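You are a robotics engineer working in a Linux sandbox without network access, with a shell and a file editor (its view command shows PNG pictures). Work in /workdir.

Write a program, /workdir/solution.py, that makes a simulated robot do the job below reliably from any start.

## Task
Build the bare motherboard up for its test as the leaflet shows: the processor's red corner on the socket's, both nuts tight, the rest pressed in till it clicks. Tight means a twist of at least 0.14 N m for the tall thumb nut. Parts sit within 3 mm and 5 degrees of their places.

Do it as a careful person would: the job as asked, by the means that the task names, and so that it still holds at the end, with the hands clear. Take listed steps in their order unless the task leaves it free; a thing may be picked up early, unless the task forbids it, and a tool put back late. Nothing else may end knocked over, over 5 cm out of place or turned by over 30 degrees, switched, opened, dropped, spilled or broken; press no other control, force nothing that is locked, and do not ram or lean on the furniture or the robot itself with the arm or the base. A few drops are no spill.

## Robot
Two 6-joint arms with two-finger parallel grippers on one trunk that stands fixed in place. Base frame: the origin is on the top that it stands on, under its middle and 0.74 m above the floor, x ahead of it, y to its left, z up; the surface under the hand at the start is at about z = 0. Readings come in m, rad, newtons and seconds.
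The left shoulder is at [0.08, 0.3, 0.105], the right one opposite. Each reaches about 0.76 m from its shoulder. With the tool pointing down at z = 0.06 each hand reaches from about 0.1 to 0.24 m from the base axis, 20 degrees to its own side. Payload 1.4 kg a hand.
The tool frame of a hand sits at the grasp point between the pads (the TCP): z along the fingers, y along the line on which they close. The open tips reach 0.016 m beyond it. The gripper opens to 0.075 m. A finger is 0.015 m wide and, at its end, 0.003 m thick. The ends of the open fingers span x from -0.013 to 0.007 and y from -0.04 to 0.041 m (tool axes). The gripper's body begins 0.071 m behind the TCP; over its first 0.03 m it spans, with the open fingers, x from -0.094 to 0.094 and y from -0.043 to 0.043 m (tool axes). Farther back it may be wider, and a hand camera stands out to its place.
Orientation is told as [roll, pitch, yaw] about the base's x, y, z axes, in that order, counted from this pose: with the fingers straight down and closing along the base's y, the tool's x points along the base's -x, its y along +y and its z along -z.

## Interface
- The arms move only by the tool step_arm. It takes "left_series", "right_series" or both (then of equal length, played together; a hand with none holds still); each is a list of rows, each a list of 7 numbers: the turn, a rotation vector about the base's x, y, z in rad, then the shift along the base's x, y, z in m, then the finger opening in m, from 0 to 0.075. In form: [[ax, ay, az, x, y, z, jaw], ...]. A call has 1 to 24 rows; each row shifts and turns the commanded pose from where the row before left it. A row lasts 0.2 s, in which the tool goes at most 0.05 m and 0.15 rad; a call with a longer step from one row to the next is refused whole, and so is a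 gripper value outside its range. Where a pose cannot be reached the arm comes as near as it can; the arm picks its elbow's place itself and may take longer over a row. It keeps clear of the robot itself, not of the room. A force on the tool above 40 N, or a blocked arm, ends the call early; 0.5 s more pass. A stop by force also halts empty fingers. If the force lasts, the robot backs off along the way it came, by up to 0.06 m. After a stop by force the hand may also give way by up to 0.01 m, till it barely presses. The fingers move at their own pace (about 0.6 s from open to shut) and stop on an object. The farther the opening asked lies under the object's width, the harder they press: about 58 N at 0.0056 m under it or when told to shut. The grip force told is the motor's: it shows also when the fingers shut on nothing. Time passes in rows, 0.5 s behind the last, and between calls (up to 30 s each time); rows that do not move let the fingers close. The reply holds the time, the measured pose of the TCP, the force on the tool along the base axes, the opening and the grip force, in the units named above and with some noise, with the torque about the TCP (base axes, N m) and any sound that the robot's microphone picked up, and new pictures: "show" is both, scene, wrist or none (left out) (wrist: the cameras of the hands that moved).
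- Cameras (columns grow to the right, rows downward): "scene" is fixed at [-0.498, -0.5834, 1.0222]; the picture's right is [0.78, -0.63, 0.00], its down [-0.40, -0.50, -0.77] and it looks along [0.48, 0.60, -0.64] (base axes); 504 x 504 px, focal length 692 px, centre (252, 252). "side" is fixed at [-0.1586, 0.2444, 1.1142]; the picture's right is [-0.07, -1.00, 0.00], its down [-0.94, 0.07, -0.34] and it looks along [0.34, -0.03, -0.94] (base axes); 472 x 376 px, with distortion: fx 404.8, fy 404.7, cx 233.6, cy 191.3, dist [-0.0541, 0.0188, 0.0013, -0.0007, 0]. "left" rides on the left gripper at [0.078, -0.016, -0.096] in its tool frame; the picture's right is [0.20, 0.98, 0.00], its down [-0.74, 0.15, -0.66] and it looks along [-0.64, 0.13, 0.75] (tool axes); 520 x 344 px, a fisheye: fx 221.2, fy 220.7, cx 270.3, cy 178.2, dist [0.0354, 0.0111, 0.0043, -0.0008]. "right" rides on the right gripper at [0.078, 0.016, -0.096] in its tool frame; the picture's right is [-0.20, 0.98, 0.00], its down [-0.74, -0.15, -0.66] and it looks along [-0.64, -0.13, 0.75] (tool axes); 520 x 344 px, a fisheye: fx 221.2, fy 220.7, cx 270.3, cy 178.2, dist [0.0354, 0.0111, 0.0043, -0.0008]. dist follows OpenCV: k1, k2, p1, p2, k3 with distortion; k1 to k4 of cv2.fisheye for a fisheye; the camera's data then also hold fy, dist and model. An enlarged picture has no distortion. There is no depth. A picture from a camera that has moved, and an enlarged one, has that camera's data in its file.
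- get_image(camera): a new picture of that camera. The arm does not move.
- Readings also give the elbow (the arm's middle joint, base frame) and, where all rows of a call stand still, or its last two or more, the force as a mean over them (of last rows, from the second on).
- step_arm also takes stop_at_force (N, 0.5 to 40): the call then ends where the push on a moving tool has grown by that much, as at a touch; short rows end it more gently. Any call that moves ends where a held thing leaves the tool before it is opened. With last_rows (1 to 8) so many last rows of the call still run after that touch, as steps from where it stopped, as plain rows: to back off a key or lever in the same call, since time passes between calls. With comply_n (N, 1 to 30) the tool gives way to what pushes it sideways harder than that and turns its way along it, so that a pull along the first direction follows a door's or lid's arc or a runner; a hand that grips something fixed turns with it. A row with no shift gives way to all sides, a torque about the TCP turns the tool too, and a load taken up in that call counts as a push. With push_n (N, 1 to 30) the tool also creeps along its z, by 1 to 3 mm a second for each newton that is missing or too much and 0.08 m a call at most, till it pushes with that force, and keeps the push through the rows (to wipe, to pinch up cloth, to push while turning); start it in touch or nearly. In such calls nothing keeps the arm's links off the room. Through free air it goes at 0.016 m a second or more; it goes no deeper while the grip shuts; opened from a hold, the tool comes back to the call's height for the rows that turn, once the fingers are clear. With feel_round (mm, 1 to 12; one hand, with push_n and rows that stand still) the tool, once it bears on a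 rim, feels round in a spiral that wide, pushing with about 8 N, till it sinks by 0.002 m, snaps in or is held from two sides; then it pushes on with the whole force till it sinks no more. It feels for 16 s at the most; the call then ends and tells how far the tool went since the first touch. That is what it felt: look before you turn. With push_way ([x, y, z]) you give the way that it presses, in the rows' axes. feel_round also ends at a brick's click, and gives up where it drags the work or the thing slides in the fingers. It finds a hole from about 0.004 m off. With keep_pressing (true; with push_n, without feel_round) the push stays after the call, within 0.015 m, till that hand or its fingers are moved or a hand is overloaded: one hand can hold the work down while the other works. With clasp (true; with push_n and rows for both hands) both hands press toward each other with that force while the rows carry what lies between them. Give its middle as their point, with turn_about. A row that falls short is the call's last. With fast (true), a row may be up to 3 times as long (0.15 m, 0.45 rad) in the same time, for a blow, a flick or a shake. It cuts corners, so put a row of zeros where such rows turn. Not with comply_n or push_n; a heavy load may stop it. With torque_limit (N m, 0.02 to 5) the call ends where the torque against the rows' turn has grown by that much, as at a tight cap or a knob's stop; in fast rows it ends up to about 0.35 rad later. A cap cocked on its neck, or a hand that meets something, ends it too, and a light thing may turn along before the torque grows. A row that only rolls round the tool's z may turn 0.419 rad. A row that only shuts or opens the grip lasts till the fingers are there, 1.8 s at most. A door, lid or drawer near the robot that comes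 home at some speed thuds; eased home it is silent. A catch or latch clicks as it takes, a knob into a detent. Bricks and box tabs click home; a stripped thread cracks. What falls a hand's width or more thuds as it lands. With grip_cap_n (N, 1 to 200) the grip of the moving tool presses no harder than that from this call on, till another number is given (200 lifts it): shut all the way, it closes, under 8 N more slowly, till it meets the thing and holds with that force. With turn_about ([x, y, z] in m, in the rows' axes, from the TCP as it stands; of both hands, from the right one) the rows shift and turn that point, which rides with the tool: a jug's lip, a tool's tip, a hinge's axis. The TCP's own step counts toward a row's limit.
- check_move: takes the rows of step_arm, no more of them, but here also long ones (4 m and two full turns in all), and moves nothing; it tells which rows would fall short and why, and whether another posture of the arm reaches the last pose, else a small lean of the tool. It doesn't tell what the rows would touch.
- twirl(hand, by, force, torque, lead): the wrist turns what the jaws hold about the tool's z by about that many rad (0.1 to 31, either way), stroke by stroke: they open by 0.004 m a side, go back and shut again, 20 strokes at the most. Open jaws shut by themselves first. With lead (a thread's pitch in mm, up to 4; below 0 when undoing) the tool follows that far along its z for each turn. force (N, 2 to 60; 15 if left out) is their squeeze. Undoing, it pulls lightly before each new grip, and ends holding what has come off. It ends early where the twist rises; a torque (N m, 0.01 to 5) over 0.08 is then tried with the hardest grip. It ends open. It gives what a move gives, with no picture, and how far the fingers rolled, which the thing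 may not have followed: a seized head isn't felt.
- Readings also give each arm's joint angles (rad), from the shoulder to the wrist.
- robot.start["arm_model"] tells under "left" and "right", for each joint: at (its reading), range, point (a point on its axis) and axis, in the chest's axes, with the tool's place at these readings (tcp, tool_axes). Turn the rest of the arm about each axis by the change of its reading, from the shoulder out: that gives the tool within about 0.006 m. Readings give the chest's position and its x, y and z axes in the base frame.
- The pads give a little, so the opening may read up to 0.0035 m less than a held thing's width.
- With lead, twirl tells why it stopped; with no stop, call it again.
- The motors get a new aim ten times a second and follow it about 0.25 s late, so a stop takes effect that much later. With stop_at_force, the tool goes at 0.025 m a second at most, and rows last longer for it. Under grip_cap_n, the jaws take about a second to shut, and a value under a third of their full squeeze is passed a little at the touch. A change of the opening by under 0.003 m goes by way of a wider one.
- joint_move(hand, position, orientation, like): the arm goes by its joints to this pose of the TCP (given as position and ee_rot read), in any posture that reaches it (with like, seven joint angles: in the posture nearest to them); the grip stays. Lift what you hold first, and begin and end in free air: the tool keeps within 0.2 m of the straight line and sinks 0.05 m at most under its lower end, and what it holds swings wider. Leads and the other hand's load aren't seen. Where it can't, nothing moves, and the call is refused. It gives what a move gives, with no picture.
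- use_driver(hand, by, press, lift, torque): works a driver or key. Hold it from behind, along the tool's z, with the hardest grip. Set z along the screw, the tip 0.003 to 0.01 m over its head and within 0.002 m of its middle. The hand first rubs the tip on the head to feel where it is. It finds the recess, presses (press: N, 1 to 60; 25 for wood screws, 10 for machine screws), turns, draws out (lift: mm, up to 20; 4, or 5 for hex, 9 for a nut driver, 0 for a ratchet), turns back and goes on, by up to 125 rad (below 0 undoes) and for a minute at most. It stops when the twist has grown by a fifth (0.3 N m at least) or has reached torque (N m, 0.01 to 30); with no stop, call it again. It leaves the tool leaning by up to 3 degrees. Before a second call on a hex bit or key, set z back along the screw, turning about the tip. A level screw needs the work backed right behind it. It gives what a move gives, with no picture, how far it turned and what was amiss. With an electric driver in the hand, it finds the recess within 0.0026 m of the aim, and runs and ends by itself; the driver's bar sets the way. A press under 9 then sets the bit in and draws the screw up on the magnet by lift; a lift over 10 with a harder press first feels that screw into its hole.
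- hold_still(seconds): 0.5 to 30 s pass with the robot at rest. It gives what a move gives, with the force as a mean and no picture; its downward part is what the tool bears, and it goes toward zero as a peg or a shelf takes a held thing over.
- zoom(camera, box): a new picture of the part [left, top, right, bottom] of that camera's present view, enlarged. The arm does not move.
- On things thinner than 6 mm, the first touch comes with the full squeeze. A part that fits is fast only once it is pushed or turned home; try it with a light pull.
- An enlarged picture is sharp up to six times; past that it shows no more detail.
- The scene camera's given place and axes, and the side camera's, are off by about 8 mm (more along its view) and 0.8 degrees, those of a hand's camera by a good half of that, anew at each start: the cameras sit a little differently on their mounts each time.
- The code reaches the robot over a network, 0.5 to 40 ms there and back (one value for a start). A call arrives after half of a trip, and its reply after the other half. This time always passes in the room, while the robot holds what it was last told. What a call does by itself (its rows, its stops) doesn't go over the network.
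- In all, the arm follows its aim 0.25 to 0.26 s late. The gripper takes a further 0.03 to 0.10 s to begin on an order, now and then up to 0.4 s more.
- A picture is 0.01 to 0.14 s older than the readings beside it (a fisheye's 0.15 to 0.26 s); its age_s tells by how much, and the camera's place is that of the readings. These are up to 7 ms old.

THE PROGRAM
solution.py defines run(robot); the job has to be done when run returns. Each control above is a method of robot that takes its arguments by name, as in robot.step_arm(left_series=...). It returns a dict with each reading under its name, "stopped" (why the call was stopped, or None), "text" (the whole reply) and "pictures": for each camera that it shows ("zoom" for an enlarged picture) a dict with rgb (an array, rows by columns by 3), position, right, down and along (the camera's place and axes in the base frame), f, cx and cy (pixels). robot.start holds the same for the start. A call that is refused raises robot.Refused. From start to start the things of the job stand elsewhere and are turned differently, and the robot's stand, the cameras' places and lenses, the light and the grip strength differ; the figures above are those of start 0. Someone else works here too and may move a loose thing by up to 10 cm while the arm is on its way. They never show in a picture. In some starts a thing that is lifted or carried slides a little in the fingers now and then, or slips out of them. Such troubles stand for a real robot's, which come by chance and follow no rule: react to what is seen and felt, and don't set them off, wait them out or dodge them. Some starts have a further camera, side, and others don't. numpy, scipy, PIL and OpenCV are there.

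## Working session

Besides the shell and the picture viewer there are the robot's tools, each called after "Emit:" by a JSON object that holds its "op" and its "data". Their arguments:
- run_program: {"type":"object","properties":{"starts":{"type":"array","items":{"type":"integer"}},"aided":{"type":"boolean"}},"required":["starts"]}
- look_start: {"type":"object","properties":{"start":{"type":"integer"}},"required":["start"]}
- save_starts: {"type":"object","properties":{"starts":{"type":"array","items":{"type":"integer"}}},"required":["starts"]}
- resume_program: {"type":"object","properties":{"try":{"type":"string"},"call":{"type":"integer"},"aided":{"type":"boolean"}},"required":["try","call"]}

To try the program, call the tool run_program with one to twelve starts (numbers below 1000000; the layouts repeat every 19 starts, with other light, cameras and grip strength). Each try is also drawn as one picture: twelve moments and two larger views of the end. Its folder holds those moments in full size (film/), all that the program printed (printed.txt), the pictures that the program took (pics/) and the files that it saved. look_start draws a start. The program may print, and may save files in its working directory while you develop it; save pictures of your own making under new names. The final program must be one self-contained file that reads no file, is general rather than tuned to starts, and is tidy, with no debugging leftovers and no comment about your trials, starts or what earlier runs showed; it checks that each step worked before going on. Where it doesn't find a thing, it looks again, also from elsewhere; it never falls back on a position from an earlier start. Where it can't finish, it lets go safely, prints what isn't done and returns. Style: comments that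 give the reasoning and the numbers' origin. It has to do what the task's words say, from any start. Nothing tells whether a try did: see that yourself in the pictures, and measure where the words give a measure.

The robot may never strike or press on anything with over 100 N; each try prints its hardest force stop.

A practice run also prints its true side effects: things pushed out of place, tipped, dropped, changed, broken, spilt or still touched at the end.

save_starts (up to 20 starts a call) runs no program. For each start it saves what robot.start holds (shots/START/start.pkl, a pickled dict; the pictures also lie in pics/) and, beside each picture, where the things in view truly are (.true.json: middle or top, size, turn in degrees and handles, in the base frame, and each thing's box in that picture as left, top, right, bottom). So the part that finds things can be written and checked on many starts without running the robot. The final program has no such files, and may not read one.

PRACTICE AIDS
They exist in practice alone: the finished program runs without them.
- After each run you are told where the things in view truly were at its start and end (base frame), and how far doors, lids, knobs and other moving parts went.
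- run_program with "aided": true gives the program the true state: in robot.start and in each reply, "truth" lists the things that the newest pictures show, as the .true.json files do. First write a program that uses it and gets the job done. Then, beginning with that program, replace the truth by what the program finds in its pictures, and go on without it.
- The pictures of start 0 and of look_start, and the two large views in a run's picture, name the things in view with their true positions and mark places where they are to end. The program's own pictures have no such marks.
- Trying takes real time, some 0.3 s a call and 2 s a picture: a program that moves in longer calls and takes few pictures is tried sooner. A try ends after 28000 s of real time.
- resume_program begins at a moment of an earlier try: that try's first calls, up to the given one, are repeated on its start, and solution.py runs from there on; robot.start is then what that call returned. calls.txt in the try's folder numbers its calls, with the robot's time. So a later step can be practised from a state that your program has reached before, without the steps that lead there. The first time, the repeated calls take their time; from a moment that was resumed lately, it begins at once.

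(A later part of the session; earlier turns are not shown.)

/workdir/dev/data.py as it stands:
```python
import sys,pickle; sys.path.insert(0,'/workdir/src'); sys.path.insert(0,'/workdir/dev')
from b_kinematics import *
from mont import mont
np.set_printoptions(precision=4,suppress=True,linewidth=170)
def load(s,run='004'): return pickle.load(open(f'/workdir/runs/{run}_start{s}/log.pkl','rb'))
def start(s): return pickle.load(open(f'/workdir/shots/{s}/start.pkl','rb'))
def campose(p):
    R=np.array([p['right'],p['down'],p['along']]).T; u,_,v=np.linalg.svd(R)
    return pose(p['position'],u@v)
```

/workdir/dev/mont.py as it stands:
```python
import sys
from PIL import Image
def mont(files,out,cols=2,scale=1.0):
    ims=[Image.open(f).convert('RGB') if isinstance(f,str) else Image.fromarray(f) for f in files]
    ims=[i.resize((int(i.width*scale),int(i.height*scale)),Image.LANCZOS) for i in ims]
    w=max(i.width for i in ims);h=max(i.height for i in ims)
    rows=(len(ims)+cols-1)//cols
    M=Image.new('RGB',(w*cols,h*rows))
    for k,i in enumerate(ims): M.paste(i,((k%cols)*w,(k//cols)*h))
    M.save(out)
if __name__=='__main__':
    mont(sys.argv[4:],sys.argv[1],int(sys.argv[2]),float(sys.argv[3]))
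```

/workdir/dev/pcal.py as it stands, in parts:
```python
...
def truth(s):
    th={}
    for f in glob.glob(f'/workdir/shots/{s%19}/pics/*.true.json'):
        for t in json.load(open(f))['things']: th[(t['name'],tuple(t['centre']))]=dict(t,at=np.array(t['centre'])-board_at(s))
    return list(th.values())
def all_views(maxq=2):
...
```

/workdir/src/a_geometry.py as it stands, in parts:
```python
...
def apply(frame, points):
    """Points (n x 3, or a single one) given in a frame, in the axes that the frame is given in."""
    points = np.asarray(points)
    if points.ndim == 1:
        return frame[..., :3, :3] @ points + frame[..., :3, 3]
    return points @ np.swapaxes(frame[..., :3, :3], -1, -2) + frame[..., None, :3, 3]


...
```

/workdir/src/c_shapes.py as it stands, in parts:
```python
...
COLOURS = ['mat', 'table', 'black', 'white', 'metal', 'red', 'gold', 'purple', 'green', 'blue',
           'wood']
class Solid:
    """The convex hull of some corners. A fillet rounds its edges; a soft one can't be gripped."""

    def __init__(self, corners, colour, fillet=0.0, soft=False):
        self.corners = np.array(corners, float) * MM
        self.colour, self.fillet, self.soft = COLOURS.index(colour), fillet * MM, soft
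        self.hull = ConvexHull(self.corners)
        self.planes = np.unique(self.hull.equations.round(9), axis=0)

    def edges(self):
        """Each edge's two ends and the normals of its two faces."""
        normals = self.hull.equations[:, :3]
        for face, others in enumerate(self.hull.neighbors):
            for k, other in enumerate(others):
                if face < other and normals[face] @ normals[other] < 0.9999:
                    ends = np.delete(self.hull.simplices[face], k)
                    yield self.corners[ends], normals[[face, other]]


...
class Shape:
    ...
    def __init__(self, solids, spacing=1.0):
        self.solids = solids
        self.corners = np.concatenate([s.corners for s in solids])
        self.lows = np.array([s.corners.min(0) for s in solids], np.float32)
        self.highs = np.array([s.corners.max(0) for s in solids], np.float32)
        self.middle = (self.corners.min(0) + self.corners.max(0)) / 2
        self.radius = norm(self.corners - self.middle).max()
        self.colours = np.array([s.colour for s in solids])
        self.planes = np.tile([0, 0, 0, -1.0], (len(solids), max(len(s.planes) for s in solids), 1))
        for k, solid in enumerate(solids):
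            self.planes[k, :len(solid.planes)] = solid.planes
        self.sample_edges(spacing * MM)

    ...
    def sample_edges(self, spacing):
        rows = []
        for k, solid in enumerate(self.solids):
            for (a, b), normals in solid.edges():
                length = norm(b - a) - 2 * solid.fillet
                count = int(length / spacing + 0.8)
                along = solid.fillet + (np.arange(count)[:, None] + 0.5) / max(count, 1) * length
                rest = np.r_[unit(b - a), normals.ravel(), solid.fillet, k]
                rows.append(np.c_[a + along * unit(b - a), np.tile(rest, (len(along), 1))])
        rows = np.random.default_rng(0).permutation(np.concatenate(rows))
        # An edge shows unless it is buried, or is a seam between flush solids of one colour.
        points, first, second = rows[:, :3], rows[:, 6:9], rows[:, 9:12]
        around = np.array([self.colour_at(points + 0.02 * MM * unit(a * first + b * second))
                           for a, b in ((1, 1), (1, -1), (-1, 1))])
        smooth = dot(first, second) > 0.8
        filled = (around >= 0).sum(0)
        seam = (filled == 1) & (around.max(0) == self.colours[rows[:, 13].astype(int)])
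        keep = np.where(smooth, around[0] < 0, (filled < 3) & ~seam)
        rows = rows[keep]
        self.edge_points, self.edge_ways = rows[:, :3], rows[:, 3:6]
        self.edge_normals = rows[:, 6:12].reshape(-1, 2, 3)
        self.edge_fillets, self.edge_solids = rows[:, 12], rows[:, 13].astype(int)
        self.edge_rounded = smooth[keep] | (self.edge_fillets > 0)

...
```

View /workdir/start0/pics/000_scene.png

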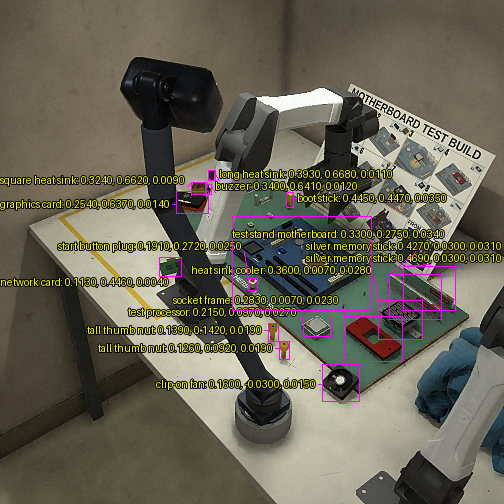

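```bash
cd /workdir/dev && cat > js.py <<'E'
from data import *
for s in (7,26):
    L=load(s,'006')
    print('start',s)
    prev=None
    for i,e in enumerate(L[:80]):
        if s==26 and e['tag']=='step': prev=e; continue
        if e['tag']=='step' and i>22: prev=e; continue
        d=(e['q']-e['cmd'])*1e3
        dc=(e['cmd']-prev['cmd'])*1e3 if prev else d*0
        print(e['tag'][:4],' '.join('%5.1f'%x for x in dc),'|',' '.join('%5.1f'%x for x in d),'|',np.round(e['f'],0),round(e['time'],1))
        prev=e
E
python3 js.py
```

```text
start 7
go  -0.0   0.0  -0.0   0.0   0.0  -0.0 |  -3.6   4.0  -2.2   5.4   1.3  -3.6 | [ 4. -1.  1.] 3.2
stil   0.0   0.0   0.0   0.0  -0.0   0.0 |  -4.3   3.3  -1.1   2.9   1.5  -4.3 | [ 0. -0. -0.] 3.9
stil   0.0   0.0   0.0   0.0   0.0   0.0 |  -4.3   3.3  -1.1   2.9   1.5  -4.3 | [ 1. -1.  0.] 5.0
step   0.0   4.5  -4.1 -13.4  -6.8 -14.9 |  -5.4   0.9   1.1   5.7   3.3  -4.5 | [-1. -0.  0.] 5.8
step   4.0  -2.1  -1.2   3.5   2.1   2.5 |  -5.8   1.7   2.2   3.8   2.2  -6.5 | [ 0. -0. -0.] 6.5
step  -8.0  -0.6   6.4  -9.3  -3.0 -13.4 |  -0.9   0.5  -3.0   4.7   5.8  -0.2 | [2. 0. 0.] 7.2
step -27.0  -3.8 -19.2   6.9   3.5   1.0 |  -1.6   3.9   4.8   0.3  -1.1  -5.0 | [-4.  1. -2.] 7.9
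step  -2.9  -1.3   2.6   2.2  -4.0   2.3 |  -3.3   4.1   2.5  -2.3   0.0  -5.9 | [-0.  0.  0.] 8.7
step   2.7   3.7  -0.1   1.4   3.9   1.6 |  -4.4  -0.2   0.8  -1.2  -2.9  -7.9 | [-0.  0. -0.] 9.4
step   3.8   0.8   2.9  -8.5   1.2  14.0 |  -5.2  -1.3  -1.1   5.5  -3.7 -10.0 | [ 0.  0. -1.] 10.1
step   6.7   0.2  -0.0   8.6   2.7  -2.6 |  -1.9  -0.5  -2.3  -0.5  -1.5  -1.3 | [ 0. -0. -0.] 10.9
step   3.7   4.4   0.4   6.7  -0.5   6.7 |  -2.0  -4.0  -1.3  -2.6  -2.7  -6.5 | [-2.  1. -1.] 11.6
step  -2.8   0.8  -1.8   1.3  -9.4  -4.2 |  -0.7  -5.2   0.4  -4.5   4.8  -3.7 | [ 0.  0. -0.] 12.3
step   1.4   6.2  11.3 -10.5  -4.8   6.2 |  -2.4  -6.1  -6.2   2.5   4.0 -10.2 | [3. 0. 2.] 13.1
step  -4.2  -3.4  19.3  12.0  -2.7  -5.4 |   0.7  -3.1  -0.6  -5.2   4.8   0.1 | [0. 0. 0.] 13.8
step  -0.4  21.4  -8.9  -4.7   7.9  -0.9 |  -2.3  -7.3   5.8   0.9  -2.6  -1.4 | [-2.  0.  1.] 14.5
step  -5.5  -4.7  -4.7   9.9   6.7   0.9 |   1.8  -1.4   3.7  -1.8  -3.4  -2.6 | [-0.  0. -0.] 15.2
step  14.3  -9.0  15.4  -1.0   9.2 -18.4 |  -4.4   4.3  -0.3  -2.4  -7.4  -3.1 | [ 1.  1. -0.] 16.0
step  -2.9  -8.7  -3.6  -3.5  -0.4  10.4 |  -1.6   7.8   3.7   2.2  -4.0  -5.6 | [-2. -1. -0.] 16.7
step  -9.9 -10.6   0.9   7.1  -3.5  -1.0 |   4.9   1.6   2.3  -4.8  -0.1  -4.0 | [-1.  1. -2.] 17.4
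step  11.9 -15.2  -3.5  -0.8 -16.2   6.2 |  -0.4   6.9   2.5  -0.6   7.8  -3.6 | [-2.  1. -2.] 18.2
step  -0.3   5.5  -1.2  -0.9   0.3   1.0 |  -0.3   1.1   2.1   0.2   5.7  -4.8 | [ 0.  0. -0.] 18.9
step -14.7   7.2 -33.5  11.6 -24.2  12.5 |   3.7  -1.7   3.1  -3.2   3.6 -10.0 | [-4.  1. -2.] 19.6
ramp   2.0  -2.0   2.0  -2.0   2.0   2.0 |  -0.5   1.5  -2.2   4.8   5.0  -5.2 | [-1. -1.  1.] 38.9
ramp   2.0  -2.0   2.0  -2.0   2.0   2.0 |  -1.9   3.4  -4.5   4.0   1.3  -7.6 | [ 0. -1.  0.] 39.7
ramp   2.0  -2.0   2.0  -2.0   2.0   2.0 |  -4.2   5.3  -6.5   6.0  -0.7  -9.9 | [1. 0. 0.] 40.4
ramp   2.0  -2.0   2.0  -2.0   2.0   2.0 |  -1.0   5.2  -5.8   5.9   1.7  -7.7 | [ 0. -0.  0.] 41.1
ramp   2.0  -2.0   2.0  -2.0   2.0   2.0 |  -3.0   7.2  -7.8   7.9  -0.3  -9.7 | [ 1. -0.  2.] 41.9
ramp   2.0  -2.0   2.0  -2.0   2.0   2.0 |  -4.6   8.9  -9.5   9.9  -2.3 -11.3 | [ 2. -1.  0.] 42.6
ramp   2.0  -2.0   2.0  -2.0   2.0   2.0 |  -3.4   9.2  -8.4   5.7  -2.6 -10.2 | [ 5. -1.  3.] 43.3
ramp   2.0  -2.0   2.0  -2.0   2.0   2.0 |  -2.8   9.1  -8.1   8.4  -4.7 -11.5 | [1. 0. 1.] 44.1
ramp  -2.0   2.0  -2.0   2.0  -2.0  -2.0 |  -0.8   7.1  -6.1   6.4  -2.7  -9.5 | [1. 0. 0.] 44.8
ramp  -2.0   2.0  -2.0   2.0  -2.0  -2.0 |   1.2   5.1  -4.1   4.4  -0.7  -7.5 | [ 1. -1. -0.] 45.5
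ramp  -2.0   2.0  -2.0   2.0  -2.0  -2.0 |   1.5   2.4  -1.0   1.8   0.4  -1.2 | [-0. -1. -1.] 46.2
ramp  -2.0   2.0  -2.0   2.0  -2.0  -2.0 |   3.5   0.7   0.3   0.2   2.4   0.7 | [1. 0. 1.] 47.0
ramp  -2.0   2.0  -2.0   2.0  -2.0  -2.0 |   2.5  -0.9   2.3  -2.1   4.4   0.7 | [-1.  0. -0.] 47.7
ramp  -2.0   2.0  -2.0   2.0  -2.0  -2.0 |   3.3   2.2  -3.9   3.6   3.7   0.5 | [3. 0. 2.] 48.5
ramp  -2.0   2.0  -2.0   2.0  -2.0  -2.0 |   3.2  -0.0  -1.6   1.6   5.7   2.5 | [-1. -0. -0.] 49.2
ramp  -2.0   2.0  -2.0   2.0  -2.0  -2.0 |   3.8   1.0  -0.9  -0.2   7.4   4.1 | [-1.  1. -2.] 49.9
off  15.3  39.4  12.6  -6.5  45.4   3.6 |  -2.2  -5.9  -3.9   4.1  -2.7   0.8 | [1. 0. 1.] 50.8
dith -20.0 -20.0 -20.0  20.0 -20.0 -20.0 |  -0.7   0.4  -1.3   2.7  -2.2  -5.7 | [ 1. -0.  1.] 53.0
off -20.0 -20.0  20.0 -20.0 -20.0  20.0 |   1.3   0.4  -1.1   2.7   4.0  -5.7 | [1. 0. 0.] 53.9
dith  20.0  20.0 -20.0  20.0  20.0 -20.0 |  -0.9   0.1  -0.9   0.6  -2.0  -4.9 | [ 0.  0. -0.] 56.0
off  20.0  20.0  20.0 -20.0  20.0 -20.0 |  -1.5   1.2  -1.4   6.5  -6.2   0.5 | [-2.  0. -2.] 57.0
dith -20.0 -20.0 -20.0  20.0 -20.0  20.0 |  -1.8   6.7  -7.6   4.7  -2.4  -3.8 | [-3. -0. -2.] 59.1
off -20.0 -20.0 -20.0 -20.0 -20.0 -20.0 |   2.5  10.3  -1.6   6.1   8.1   6.4 | [ 0.  1. -0.] 60.0
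dith  20.0  20.0  20.0  20.0  20.0  20.0 |  -4.9  -2.5   3.0   3.5  -0.4  -9.9 | [-0. -0. -1.] 62.2
off -20.0 -20.0  20.0 -20.0  20.0 -20.0 |  -3.3   4.8  -1.8   4.0  -6.9  -6.3 | [ 2. -0. -1.] 63.1
dith  20.0  20.0 -20.0  20.0 -20.0  20.0 |   0.5   1.3   0.2   0.3  -2.2   0.5 | [-4.  0. -2.] 65.2
off -20.0  20.0  20.0 -20.0  20.0  20.0 |   3.0 -12.0   6.7  -2.9  -5.3  -4.0 | [2. 0. 2.] 66.2
dith  20.0 -20.0 -20.0  20.0 -20.0 -20.0 |  -0.1   2.9   1.7  -2.6  -0.2  -7.1 | [ 2. -0.  1.] 68.3
off -20.0 -20.0  20.0 -20.0  20.0 -20.0 |   1.0   4.3   0.3   2.6  -4.9  -6.0 | [-3. -1. -1.] 69.2
dith  20.0  20.0 -20.0  20.0 -20.0  20.0 |  -1.5   3.1  -1.7   0.9   2.8  -4.5 | [ 0.  0. -0.] 71.3
off -20.0  20.0 -20.0 -20.0  20.0  20.0 |   1.3  -2.2   3.8   1.2  -3.8  -5.8 | [ 3. -0.  1.] 72.3
dith  20.0 -20.0  20.0  20.0 -20.0 -20.0 |   1.0   0.2  -0.1   5.1   1.5  -4.0 | [-2. -0. -0.] 74.4
start 26
go   0.0  -0.0   0.0   0.0   0.0   0.0 |   1.6  -1.5   4.9   2.0   3.4   1.6 | [1. 0. 0.] 3.1
stil   0.0   0.0   0.0   0.0  -0.0   0.0 |   0.6   0.2   3.4   3.6   2.2   0.6 | [ 1.  0. -1.] 3.9
stil   0.0   0.0   0.0   0.0   0.0   0.0 |   1.0  -0.1   4.1   3.2   2.2   1.0 | [ 1. -1.  1.] 5.0
ramp   2.0  -2.0   2.0  -2.0   2.0   2.0 |  -0.5   5.8   2.1   3.0  -6.3  -4.8 | [ 0.  0. -1.] 39.1
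ramp   2.0  -2.0   2.0  -2.0   2.0   2.0 |  -2.5   7.8   0.1   5.0  -8.3  -6.8 | [ 0. -0. -1.] 39.8
ramp   2.0  -2.0   2.0  -2.0   2.0   2.0 |   0.2   5.6  -1.6   4.9  -1.7  -6.1 | [ 2. -1.  1.] 40.6
ramp   2.0  -2.0   2.0  -2.0   2.0   2.0 |  -2.4   6.2  -3.3   8.0  -3.6  -8.7 | [ 0. -0.  1.] 41.3
ramp   2.0  -2.0   2.0  -2.0   2.0   2.0 |  -4.1   8.2  -5.4  10.0  -5.7 -10.3 | [-0.  1.  1.] 42.0
ramp   2.0  -2.0   2.0  -2.0   2.0   2.0 |  -3.9  -2.7   5.4   1.8  -3.7  -5.1 | [-2. -1. -0.] 42.8
ramp   2.0  -2.0   2.0  -2.0   2.0   2.0 |  -1.5  -1.3   2.4   3.5  -5.6  -2.7 | [ 0. -1. -1.] 43.5
ramp   2.0  -2.0   2.0  -2.0   2.0   2.0 |  -2.9   1.3   0.9   4.4  -7.6  -4.1 | [ 1. -0.  1.] 44.2
ramp  -2.0   2.0  -2.0   2.0  -2.0  -2.0 |  -1.6  -0.7   3.3   2.0  -5.6  -2.8 | [ 0. -0.  0.] 45.0
ramp  -2.0   2.0  -2.0   2.0  -2.0  -2.0 |   0.4  -2.7   5.3  -0.0  -3.6  -0.8 | [ 0. -0.  1.] 45.7
ramp  -2.0   2.0  -2.0   2.0  -2.0  -2.0 |  -0.6  -3.6   6.2  -0.2  -3.8   0.1 | [-0. -0. -0.] 46.4
ramp  -2.0   2.0  -2.0   2.0  -2.0  -2.0 |   1.2  -7.5   9.7  -3.9  -1.5   1.9 | [0. 0. 0.] 47.2
ramp  -2.0   2.0  -2.0   2.0  -2.0  -2.0 |   3.1  -9.1  11.4  -5.9   0.5   3.9 | [-1.  0.  0.] 47.9
ramp  -2.0   2.0  -2.0   2.0  -2.0  -2.0 |   0.7  -6.1   6.4  -0.3  -0.1   3.4 | [-2. -0. -2.] 48.6
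ramp  -2.0   2.0  -2.0   2.0  -2.0  -2.0 |   2.1  -4.6   5.9  -3.3   1.9   4.9 | [-1.  1. -0.] 49.4
ramp  -2.0   2.0  -2.0   2.0  -2.0  -2.0 |   4.1  -6.6   7.9  -5.3   3.9   6.9 | [-1.  0. -1.] 50.1
off  24.3   8.7   7.4 -39.8   4.6 -30.9 |  -3.8  -3.1  -1.9   5.7  -0.7   1.2 | [-2.  0.  1.] 51.0
dith  20.0 -20.0 -20.0  20.0 -20.0  20.0 |  -5.5  -3.3   1.1   1.9  -3.0  -2.5 | [3. 2. 1.] 53.2
off  20.0  20.0  20.0  20.0 -20.0 -20.0 |  -3.5 -11.1  -1.1  -0.1   1.8   1.4 | [-0.  0.  0.] 54.1
dith -20.0 -20.0 -20.0 -20.0  20.0  20.0 |  -2.4  -3.5   2.6  -1.5  -3.8  -2.4 | [ 0. -0.  0.] 56.2
off -20.0 -20.0  20.0  20.0 -20.0  20.0 |   5.5   3.3  -0.4  -3.6   5.5   0.5 | [ 3. -1.  0.] 57.2
dith  20.0  20.0 -20.0 -20.0  20.0 -20.0 |  -0.1   0.5  -1.4   2.9  -0.2   2.9 | [-1. -1. -2.] 59.3
off -20.0 -20.0  20.0  20.0 -20.0  20.0 |   2.4   3.6  -2.7  -5.7   4.1  -4.6 | [0. 1. 1.] 60.3
dith  20.0  20.0 -20.0 -20.0  20.0 -20.0 |   4.7   1.2   0.7   0.3   1.8   4.7 | [-1. -0.  1.] 62.4
off -20.0 -20.0  20.0  20.0 -20.0 -20.0 |   0.4   9.6  -4.9  -5.1   2.2   2.4 | [1. 0. 0.] 63.3
dith  20.0  20.0 -20.0 -20.0  20.0  20.0 |   1.4   2.0  -2.2   2.4   1.8   1.4 | [1. 0. 1.] 65.5
off  20.0 -20.0  20.0 -20.0  20.0  20.0 |  -4.4  -1.6  -0.8   4.8  -6.8  -6.4 | [ 1. -0.  0.] 66.4
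dith -20.0  20.0 -20.0  20.0 -20.0 -20.0 |  -1.1  -1.2   2.0   1.4   1.8  -1.1 | [-0. -0. -0.] 68.5
off  20.0  20.0 -20.0 -20.0  20.0 -20.0 |   3.1  -2.2  -0.8   6.7  -2.4  10.1 | [ 3. -0.  1.] 69.5
dith -20.0 -20.0  20.0  20.0 -20.0  20.0 |  -4.2  -3.4  -1.4   5.4  -4.1  -4.2 | [-0.  1.  1.] 71.6
off -20.0  20.0  20.0  20.0 -20.0  20.0 |  -1.9 -12.7  -0.7  -1.2   3.5  -7.0 | [-0.  0.  0.] 72.5
dith  20.0 -20.0 -20.0 -20.0  20.0 -20.0 |  -3.1  -1.9   1.6   0.3   0.0  -0.1 | [-1.  1.  1.] 74.7
```

```bash
cd /workdir
cat dev/mont.py; head -c 1500 runs/006_start7/calls.txt; ls runs/005_start9/pics | head -5; cd dev; python3 - <<'E'
from data import *
import json
ims=[]
for s in (4,7,8,12,10,16):
    d=start(s); ims.append(d['pictures']['scene']['rgb'])
mont(ims,'/tmp/m.png',3)
from pcal import truth
for s in (0,4,7,8,16):
  for t in truth(s):
    if not any(k in t['name'] for k in ('card','nut','sink','fan','stick','plug','buzzer','frame','processor')): print(s,t['name'],t['at'],t.get('size'),t.get('yaw'))
for t in truth(0)+truth(9):
    if 'card' in t['name']: print(t)
print(start(0)['arm_model']['left'])
E
```

```text
import sys
from PIL import Image
def mont(files,out,cols=2,scale=1.0):
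    ims=[Image.open(f).convert('RGB') if isinstance(f,str) else Image.fromarray(f) for f in files]
    ims=[i.resize((int(i.width*scale),int(i.height*scale)),Image.LANCZOS) for i in ims]
    w=max(i.width for i in ims);h=max(i.height for i in ims)
    rows=(len(ims)+cols-1)//cols
    M=Image.new('RGB',(w*cols,h*rows))
    for k,i in enumerate(ims): M.paste(i,((k%cols)*w,(k//cols)*h))
    M.save(out)
if __name__=='__main__':
    mont(sys.argv[4:],sys.argv[1],int(sys.argv[2]),float(sys.argv[3]))
1 3.2 s step_arm
2 3.9 s step_arm
3 5.0 s step_arm
4 5.8 s step_arm
5 6.5 s step_arm
6 7.2 s step_arm
7 7.9 s step_arm
8 8.7 s step_arm
9 9.4 s step_arm
10 10.1 s step_arm
11 10.9 s step_arm
12 11.6 s step_arm
13 12.3 s step_arm
14 13.1 s step_arm
15 13.8 s step_arm
16 14.5 s step_arm
17 15.2 s step_arm
18 16.0 s step_arm
19 16.7 s step_arm
20 17.4 s step_arm
21 18.2 s step_arm
22 18.9 s step_arm
23 19.6 s step_arm
24 20.5 s step_arm
25 21.2 s step_arm
26 21.9 s step_arm
27 22.7 s step_arm
28 23.4 s step_arm
29 24.1 s step_arm
30 24.9 s step_arm
31 25.7 s step_arm
32 26.4 s step_arm
33 27.1 s step_arm
34 27.9 s step_arm
35 28.6 s step_arm
36 29.3 s step_arm
37 30.1 s step_arm
38 30.8 s step_arm
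39 31.5 s step_arm
40 32.4 s step_arm
41 33.1 s step_arm
42 33.8 s step_arm
43 34.6 s step_arm
44 35.3 s step_arm
45 36.0 s step_arm
46 36.8 s step_arm
47 37.5 s step_arm
48 38.2 s step_arm
49 38.9 s step_arm
50 39.7 s step_arm
51 40.4 s step_arm
52 41.1 s step_arm
53 41.9 s step_arm
54 42.6 s step_arm
55 43.3 s step_arm
56 44.1 s step_arm
57 44.8 s step_arm
58 45.5 s step_arm
59 46.2 s step_arm
60 47.0 s step_arm
61 47.7 s step_arm
62 48.5 s step_arm
63 49.2 s step_arm
64 49.9 s step_arm
65 50.8 s step_arm
66 53.0 s step_arm
67 53.9 s step_arm
68 56.0 s step_arm
69 57.0 s step_arm
70 59.1 s step_arm
71 60.0 s step_arm
72 62.2 s step_arm
73 63.1 s step_arm
74 65.2 s step_arm
75 66.2 s step_arm
76 68.3 s step_arm
77 69.2 s step_arm
78 71.3 s step_arm
79 72.3 s step_arm
80 74.4 s step_ar000_left.json
000_left.png
000_right.json
000_right.png
000_scene.json
0 test stand motherboard [0.    0.    0.034] [0.24, 0.202, 0.044] -90.0
4 blue staff t-shirt [ 0.014 -0.501  0.041] None None
7 motherboard leaflet [ 0.281 -0.009  0.133] [0.42, 0.193, 0.265] -90.0
8 blue staff t-shirt [-0.003 -0.49   0.044] None None
16 blue staff t-shirt [-0.003 -0.49   0.044] None None
{'name': 'graphics card', 'centre': [0.254, 0.637, 0.014], 'size': [0.02, 0.133, 0.068], 'yaw': -90.0, 'tilt': 91, 'foot_top_z': [0.0, 0.027], 'box': [503, 51, 534, 109], 'at': array([-0.076,  0.362,  0.014])}
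{'name': 'network card', 'centre': [0.113, 0.446, 0.004], 'size': [0.016, 0.077, 0.056], 'yaw': -22.0, 'tilt': 90, 'foot_top_z': [-0.007, 0.016], 'at': array([-0.217,  0.171,  0.004])}
{'name': 'graphics card', 'centre': [0.17, 0.553, 0.014], 'size': [0.02, 0.133, 0.068], 'yaw': 0.0, 'tilt': 90, 'foot_top_z': [0.0, 0.029], 'at': array([-0.16 ,  0.278,  0.014])}
{'name': 'network card', 'centre': [0.147, 0.44, 0.005], 'size': [0.016, 0.077, 0.056], 'yaw': -98.0, 'tilt': 90, 'foot_top_z': [-0.007, 0.017], 'at': array([-0.183,  0.165,  0.005])}
{'at': [0.00681, 0.44907, 0.0, 1.30882, 1.40499, 1.56486, 0.0075], 'range': [[-2.58309, 3.01942], [-1.53589, 2.05949], [0.0, 0.0], [0.03491, 3.05433], [-1.53589, 1.53589], [0.03491, 3.10669], [-2.05949, 2.05949]], 'point': [[0.06, 0.3, -0.0409], [0.08, 0.2998, 0.0], [0.08, 0.2998, 0.0], [0.1946, 0.2991, 0.2379], [0.4465, 0.2974, 0.2513], [0.4844, 0.2971, 0.1765], [0.4442, 0.2972, 0.142]], 'axis': [[0.0, 0.0, -1.0], [0.0067, 1.0, 0.0], [0.0, 0.0, 0.0], [0.0067, 1.0, 0.0], [0.0067, 1.0, 0.0], [0.9998, -0.0067, -0.0211], [0.0211, 0.0058, 0.9998]], 'slides': [False, False, False, False, False, False, False], 'tcp': [0.3974, 0.2964, 0.012], 'tool_axes': [[-0.9998, -0.0007, 0.0212], [-0.0009, 1.0, -0.0058], [-0.0211, -0.0058, -0.9998]]}
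```

View /tmp/m.png

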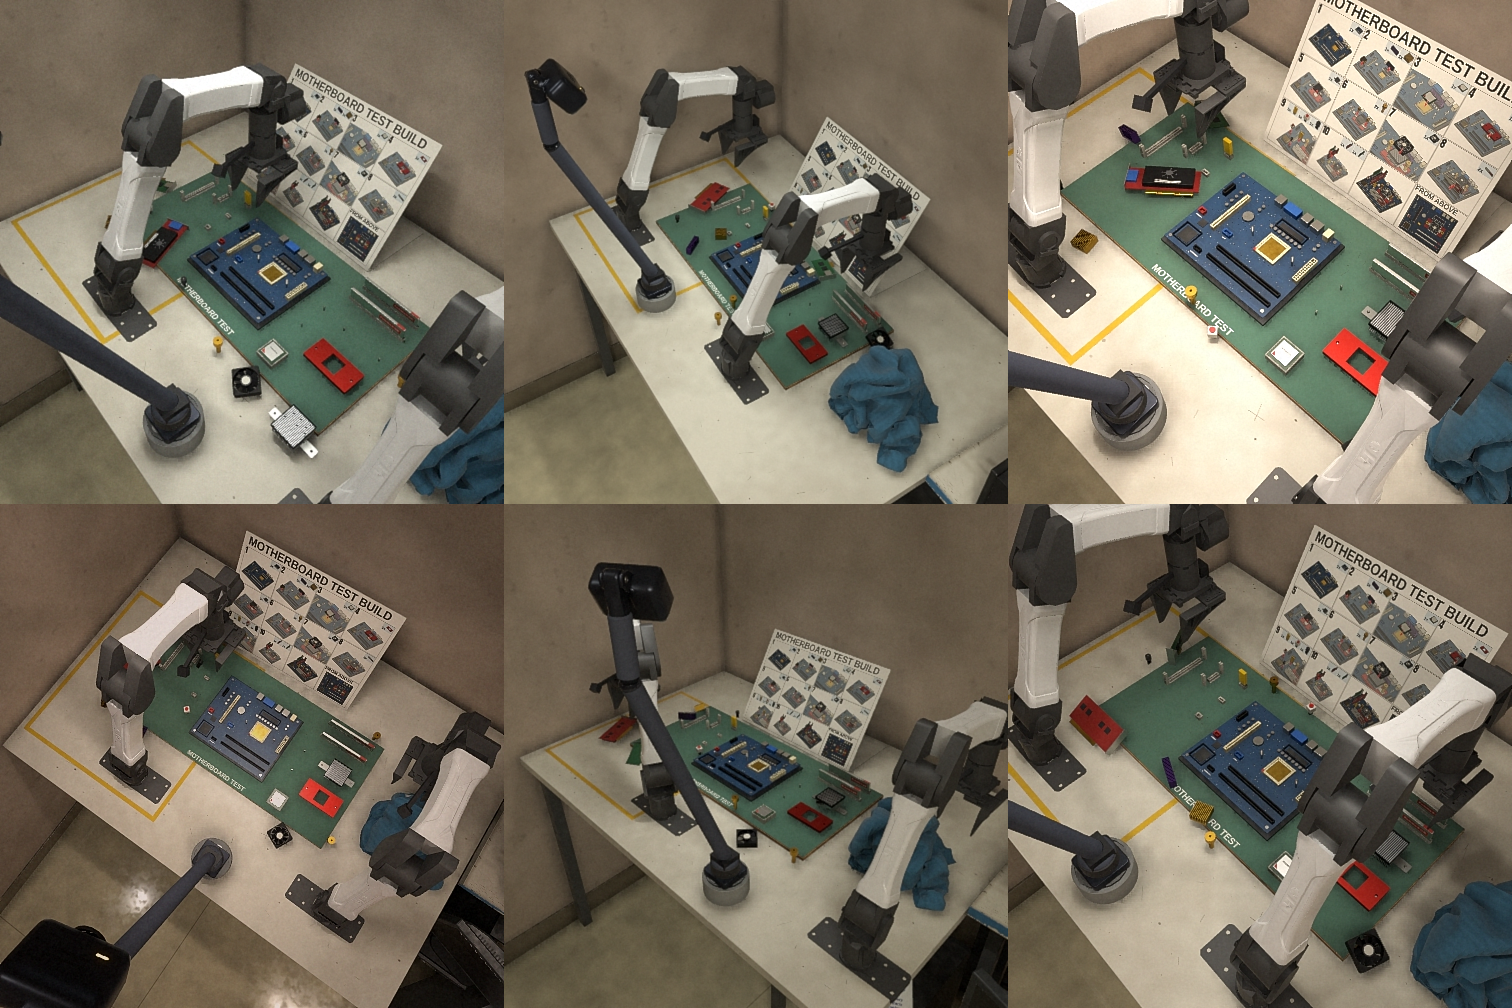

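```bash
cd /workdir/dev && cat > v1.py <<'E'
from pcal import *
A=all_views(2); ims=[]
for s,i,e,C,q in A:
    if e['tag']=='network card' and s in (0,1,2,3): ims.append(((e['zoom']['rgb']/255)**.7*255).astype(np.uint8))
print(len(ims)); mont(ims,'/tmp/m.png',6,.55)
E
python3 v1.py
```

```text
12
```

View /tmp/m.png

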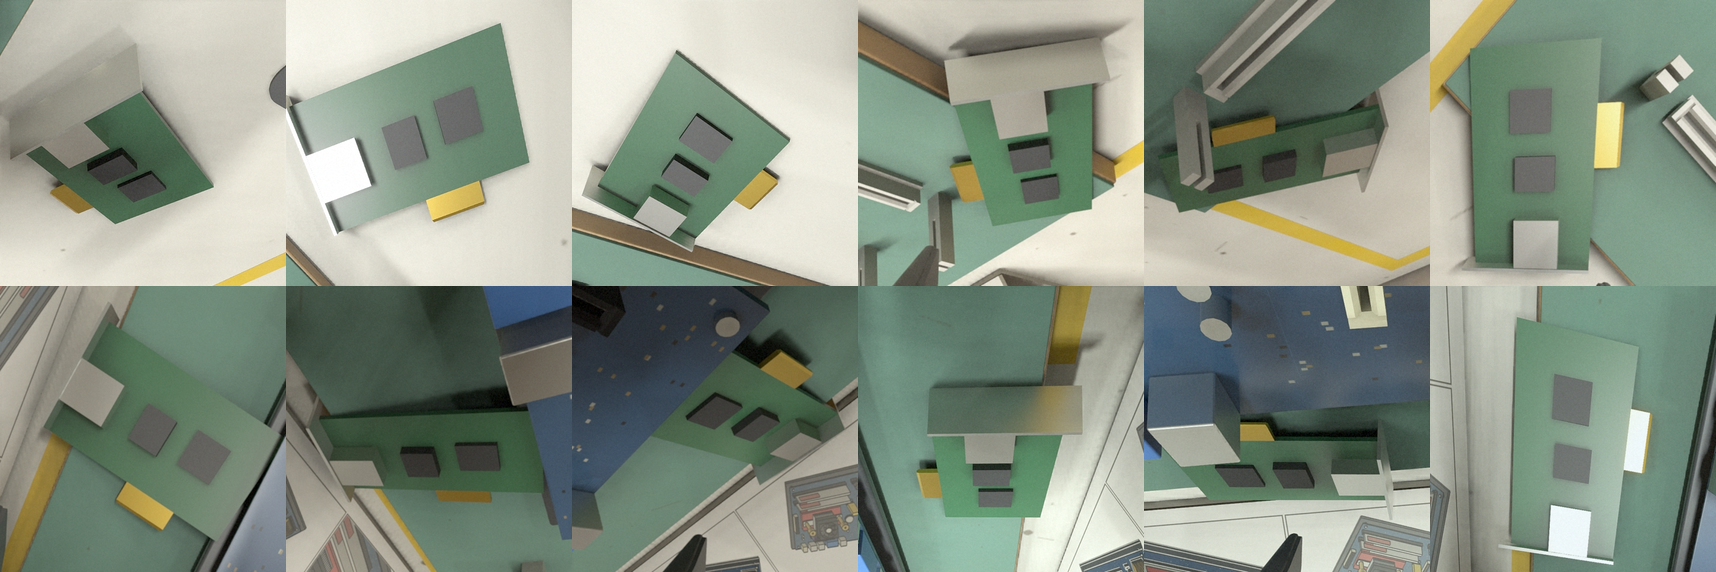

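```bash
cd /workdir/src && python3 - <<'E'
import re
s=open('c_shapes.py').read()
s=s.replace('''    """The convex hull of some corners. A fillet rounds its edges; a soft one can't be gripped."""

    def __init__(self, corners, colour, fillet=0.0, soft=False):
        self.corners = np.array(corners, float) * MM
        self.colour, self.fillet, self.soft = COLOURS.index(colour), fillet * MM, soft
''','''    """The convex hull of some corners. A fillet rounds its edges; `share` of them are looked for."""

    def __init__(self, corners, colour, fillet=0.0, share=1.0):
        self.corners = np.array(corners, float) * MM
        self.colour, self.fillet, self.share = COLOURS.index(colour), fillet * MM, share
''')
s=s.replace("count = int(length / spacing + 0.8)","count = int(solid.share * length / spacing + 0.8)")
s=s.replace('''        self.middle = (self.corners.min(0) + self.corners.max(0)) / 2
''','''        self.middle = (self.corners.min(0) + self.corners.max(0)) / 2
        self.half = self.corners.max(0) - self.middle
''')
s+='''
    def gaps(self, centres, radii, most):
        """How far balls (in own axes) are from the solids, up to `most`; negative inside."""
        gaps = np.full(len(centres), most)
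        near = np.flatnonzero((np.abs(centres - self.middle) - self.half).max(1) < radii + most)
        points = centres[near].astype(np.float32)
        squares = np.float32(0)
        for k in range(3):
            out = np.maximum(self.lows[:, k] - points[:, k, None], points[:, k, None] - self.highs[:, k])
            squares = squares + np.maximum(out, 0) ** 2
        ball, solid = np.nonzero(squares < (radii[near, None] + most) ** 2)
        # The distances from a solid's bounding box and from each of its faces are all too small,
        # so the largest of them is the best.
        boxed = np.sqrt(squares[ball, solid])
        ball, planes = near[ball], self.planes[solid]
        faced = (dot(planes[..., :3], centres[ball, None]) + planes[..., 3]).max(1, initial=-1)
        np.minimum.at(gaps, ball, np.where(faced > 0, np.maximum(boxed, faced), faced) - radii[ball])
        return gaps


def clearance(centres, radii, bodies, most=10 * MM):
    """For each set of balls, its least distance from the bodies, each a (shape, pose)."""
    radii = np.broadcast_to(radii, centres.shape[:-1])
    flat, flat_radii = centres.reshape(-1, 3), radii.ravel()
    gaps = np.full(len(flat), most)
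    squares = dot(flat, flat)
    for shape, frame in bodies:
        middle = apply(frame, shape.middle)
        near = np.flatnonzero(squares - flat @ (2 * middle) + middle @ middle
                              < (shape.radius + most + flat_radii) ** 2)
        if len(near):
            local = (flat[near] - frame[:3, 3]) @ frame[:3, :3]
            gaps[near] = np.minimum(gaps[near], shape.gaps(local, flat_radii[near], most))
    return gaps.reshape(radii.shape).min(-1)
'''
open('c_shapes.py','w').write(s)
E
cat dev_dummy 2>/dev/null; cd ../dev; cat cal_station.py; cat > v1.py <<'E'
from pcal import *
A=all_views(2); ims=[]
for s,i,e,C,q in A:
    if e['tag']=='holder': ims.append(((e['zoom']['rgb']/255)**.7*255).astype(np.uint8))
print(len(ims)); mont(ims[::2][:18],'/tmp/m.png',6,.55)
E
python3 v1.py
```

```text
from pcal import *
def make(p):
    S=box(-p('mx0',155),p('mx1',165),-p('my0',340),p('my1',340),0,12,'mat',fillet=1.)
    S+=block(p('gx',56),p('gy',290),p('gl',90),p('gw',8.5),12,p('gh',22),'metal')
    S+=block(p('nx',85),p('ny',232),p('nl',27),p('gw',8.5),12,p('gh',22),'metal')
    for n,x,y in (('a',8,'gy'),('b',112,'gy'),('c',61,'ny'),('d',109,'ny')): S+=block(p('post'+n,x),p[y],p('pl',6),p('pw',8.4),12,p('ph',42),'metal')
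    for n,x,l,w in (('s1',-5,10,13),('s2',55,7,15),('s3',115,9.4,17)): S+=block(p(n+'x',x),p('sy',172),p(n+'l',l),p(n+'w',w),12,p('sh',21),'metal')
    S+=block(p('cx',-115),p('cy',-178),p('cw',42),p('cw',42),12,p('ch',26.5),'metal')
    for x in (p('m1',96.5),p('m2',138.5)): S+=block(x,p('my',-245),p('mw',6),p('ml',138.5),12,p('mh',21),'metal')
    for x in (p('p1',-29),p('p2',31)): S+=rod(x,p('py',-166),4,12,p('pinh',22),'metal')
    S+=block(0,0,p('stl',202),p('stw',240),12,p('sth',22),'black',fillet=2.5)
    return S
V=[View(e['zoom'],C,None) for s,i,e,C,q in all_views() if e['tag']=='holder']
p=Par(); m=Shape(make(p),1)
pcal(make,p,[[v,np.eye(4)] for v in V],spacing=1,doubt=spread(.001,.0003),minq=.1)
52
```

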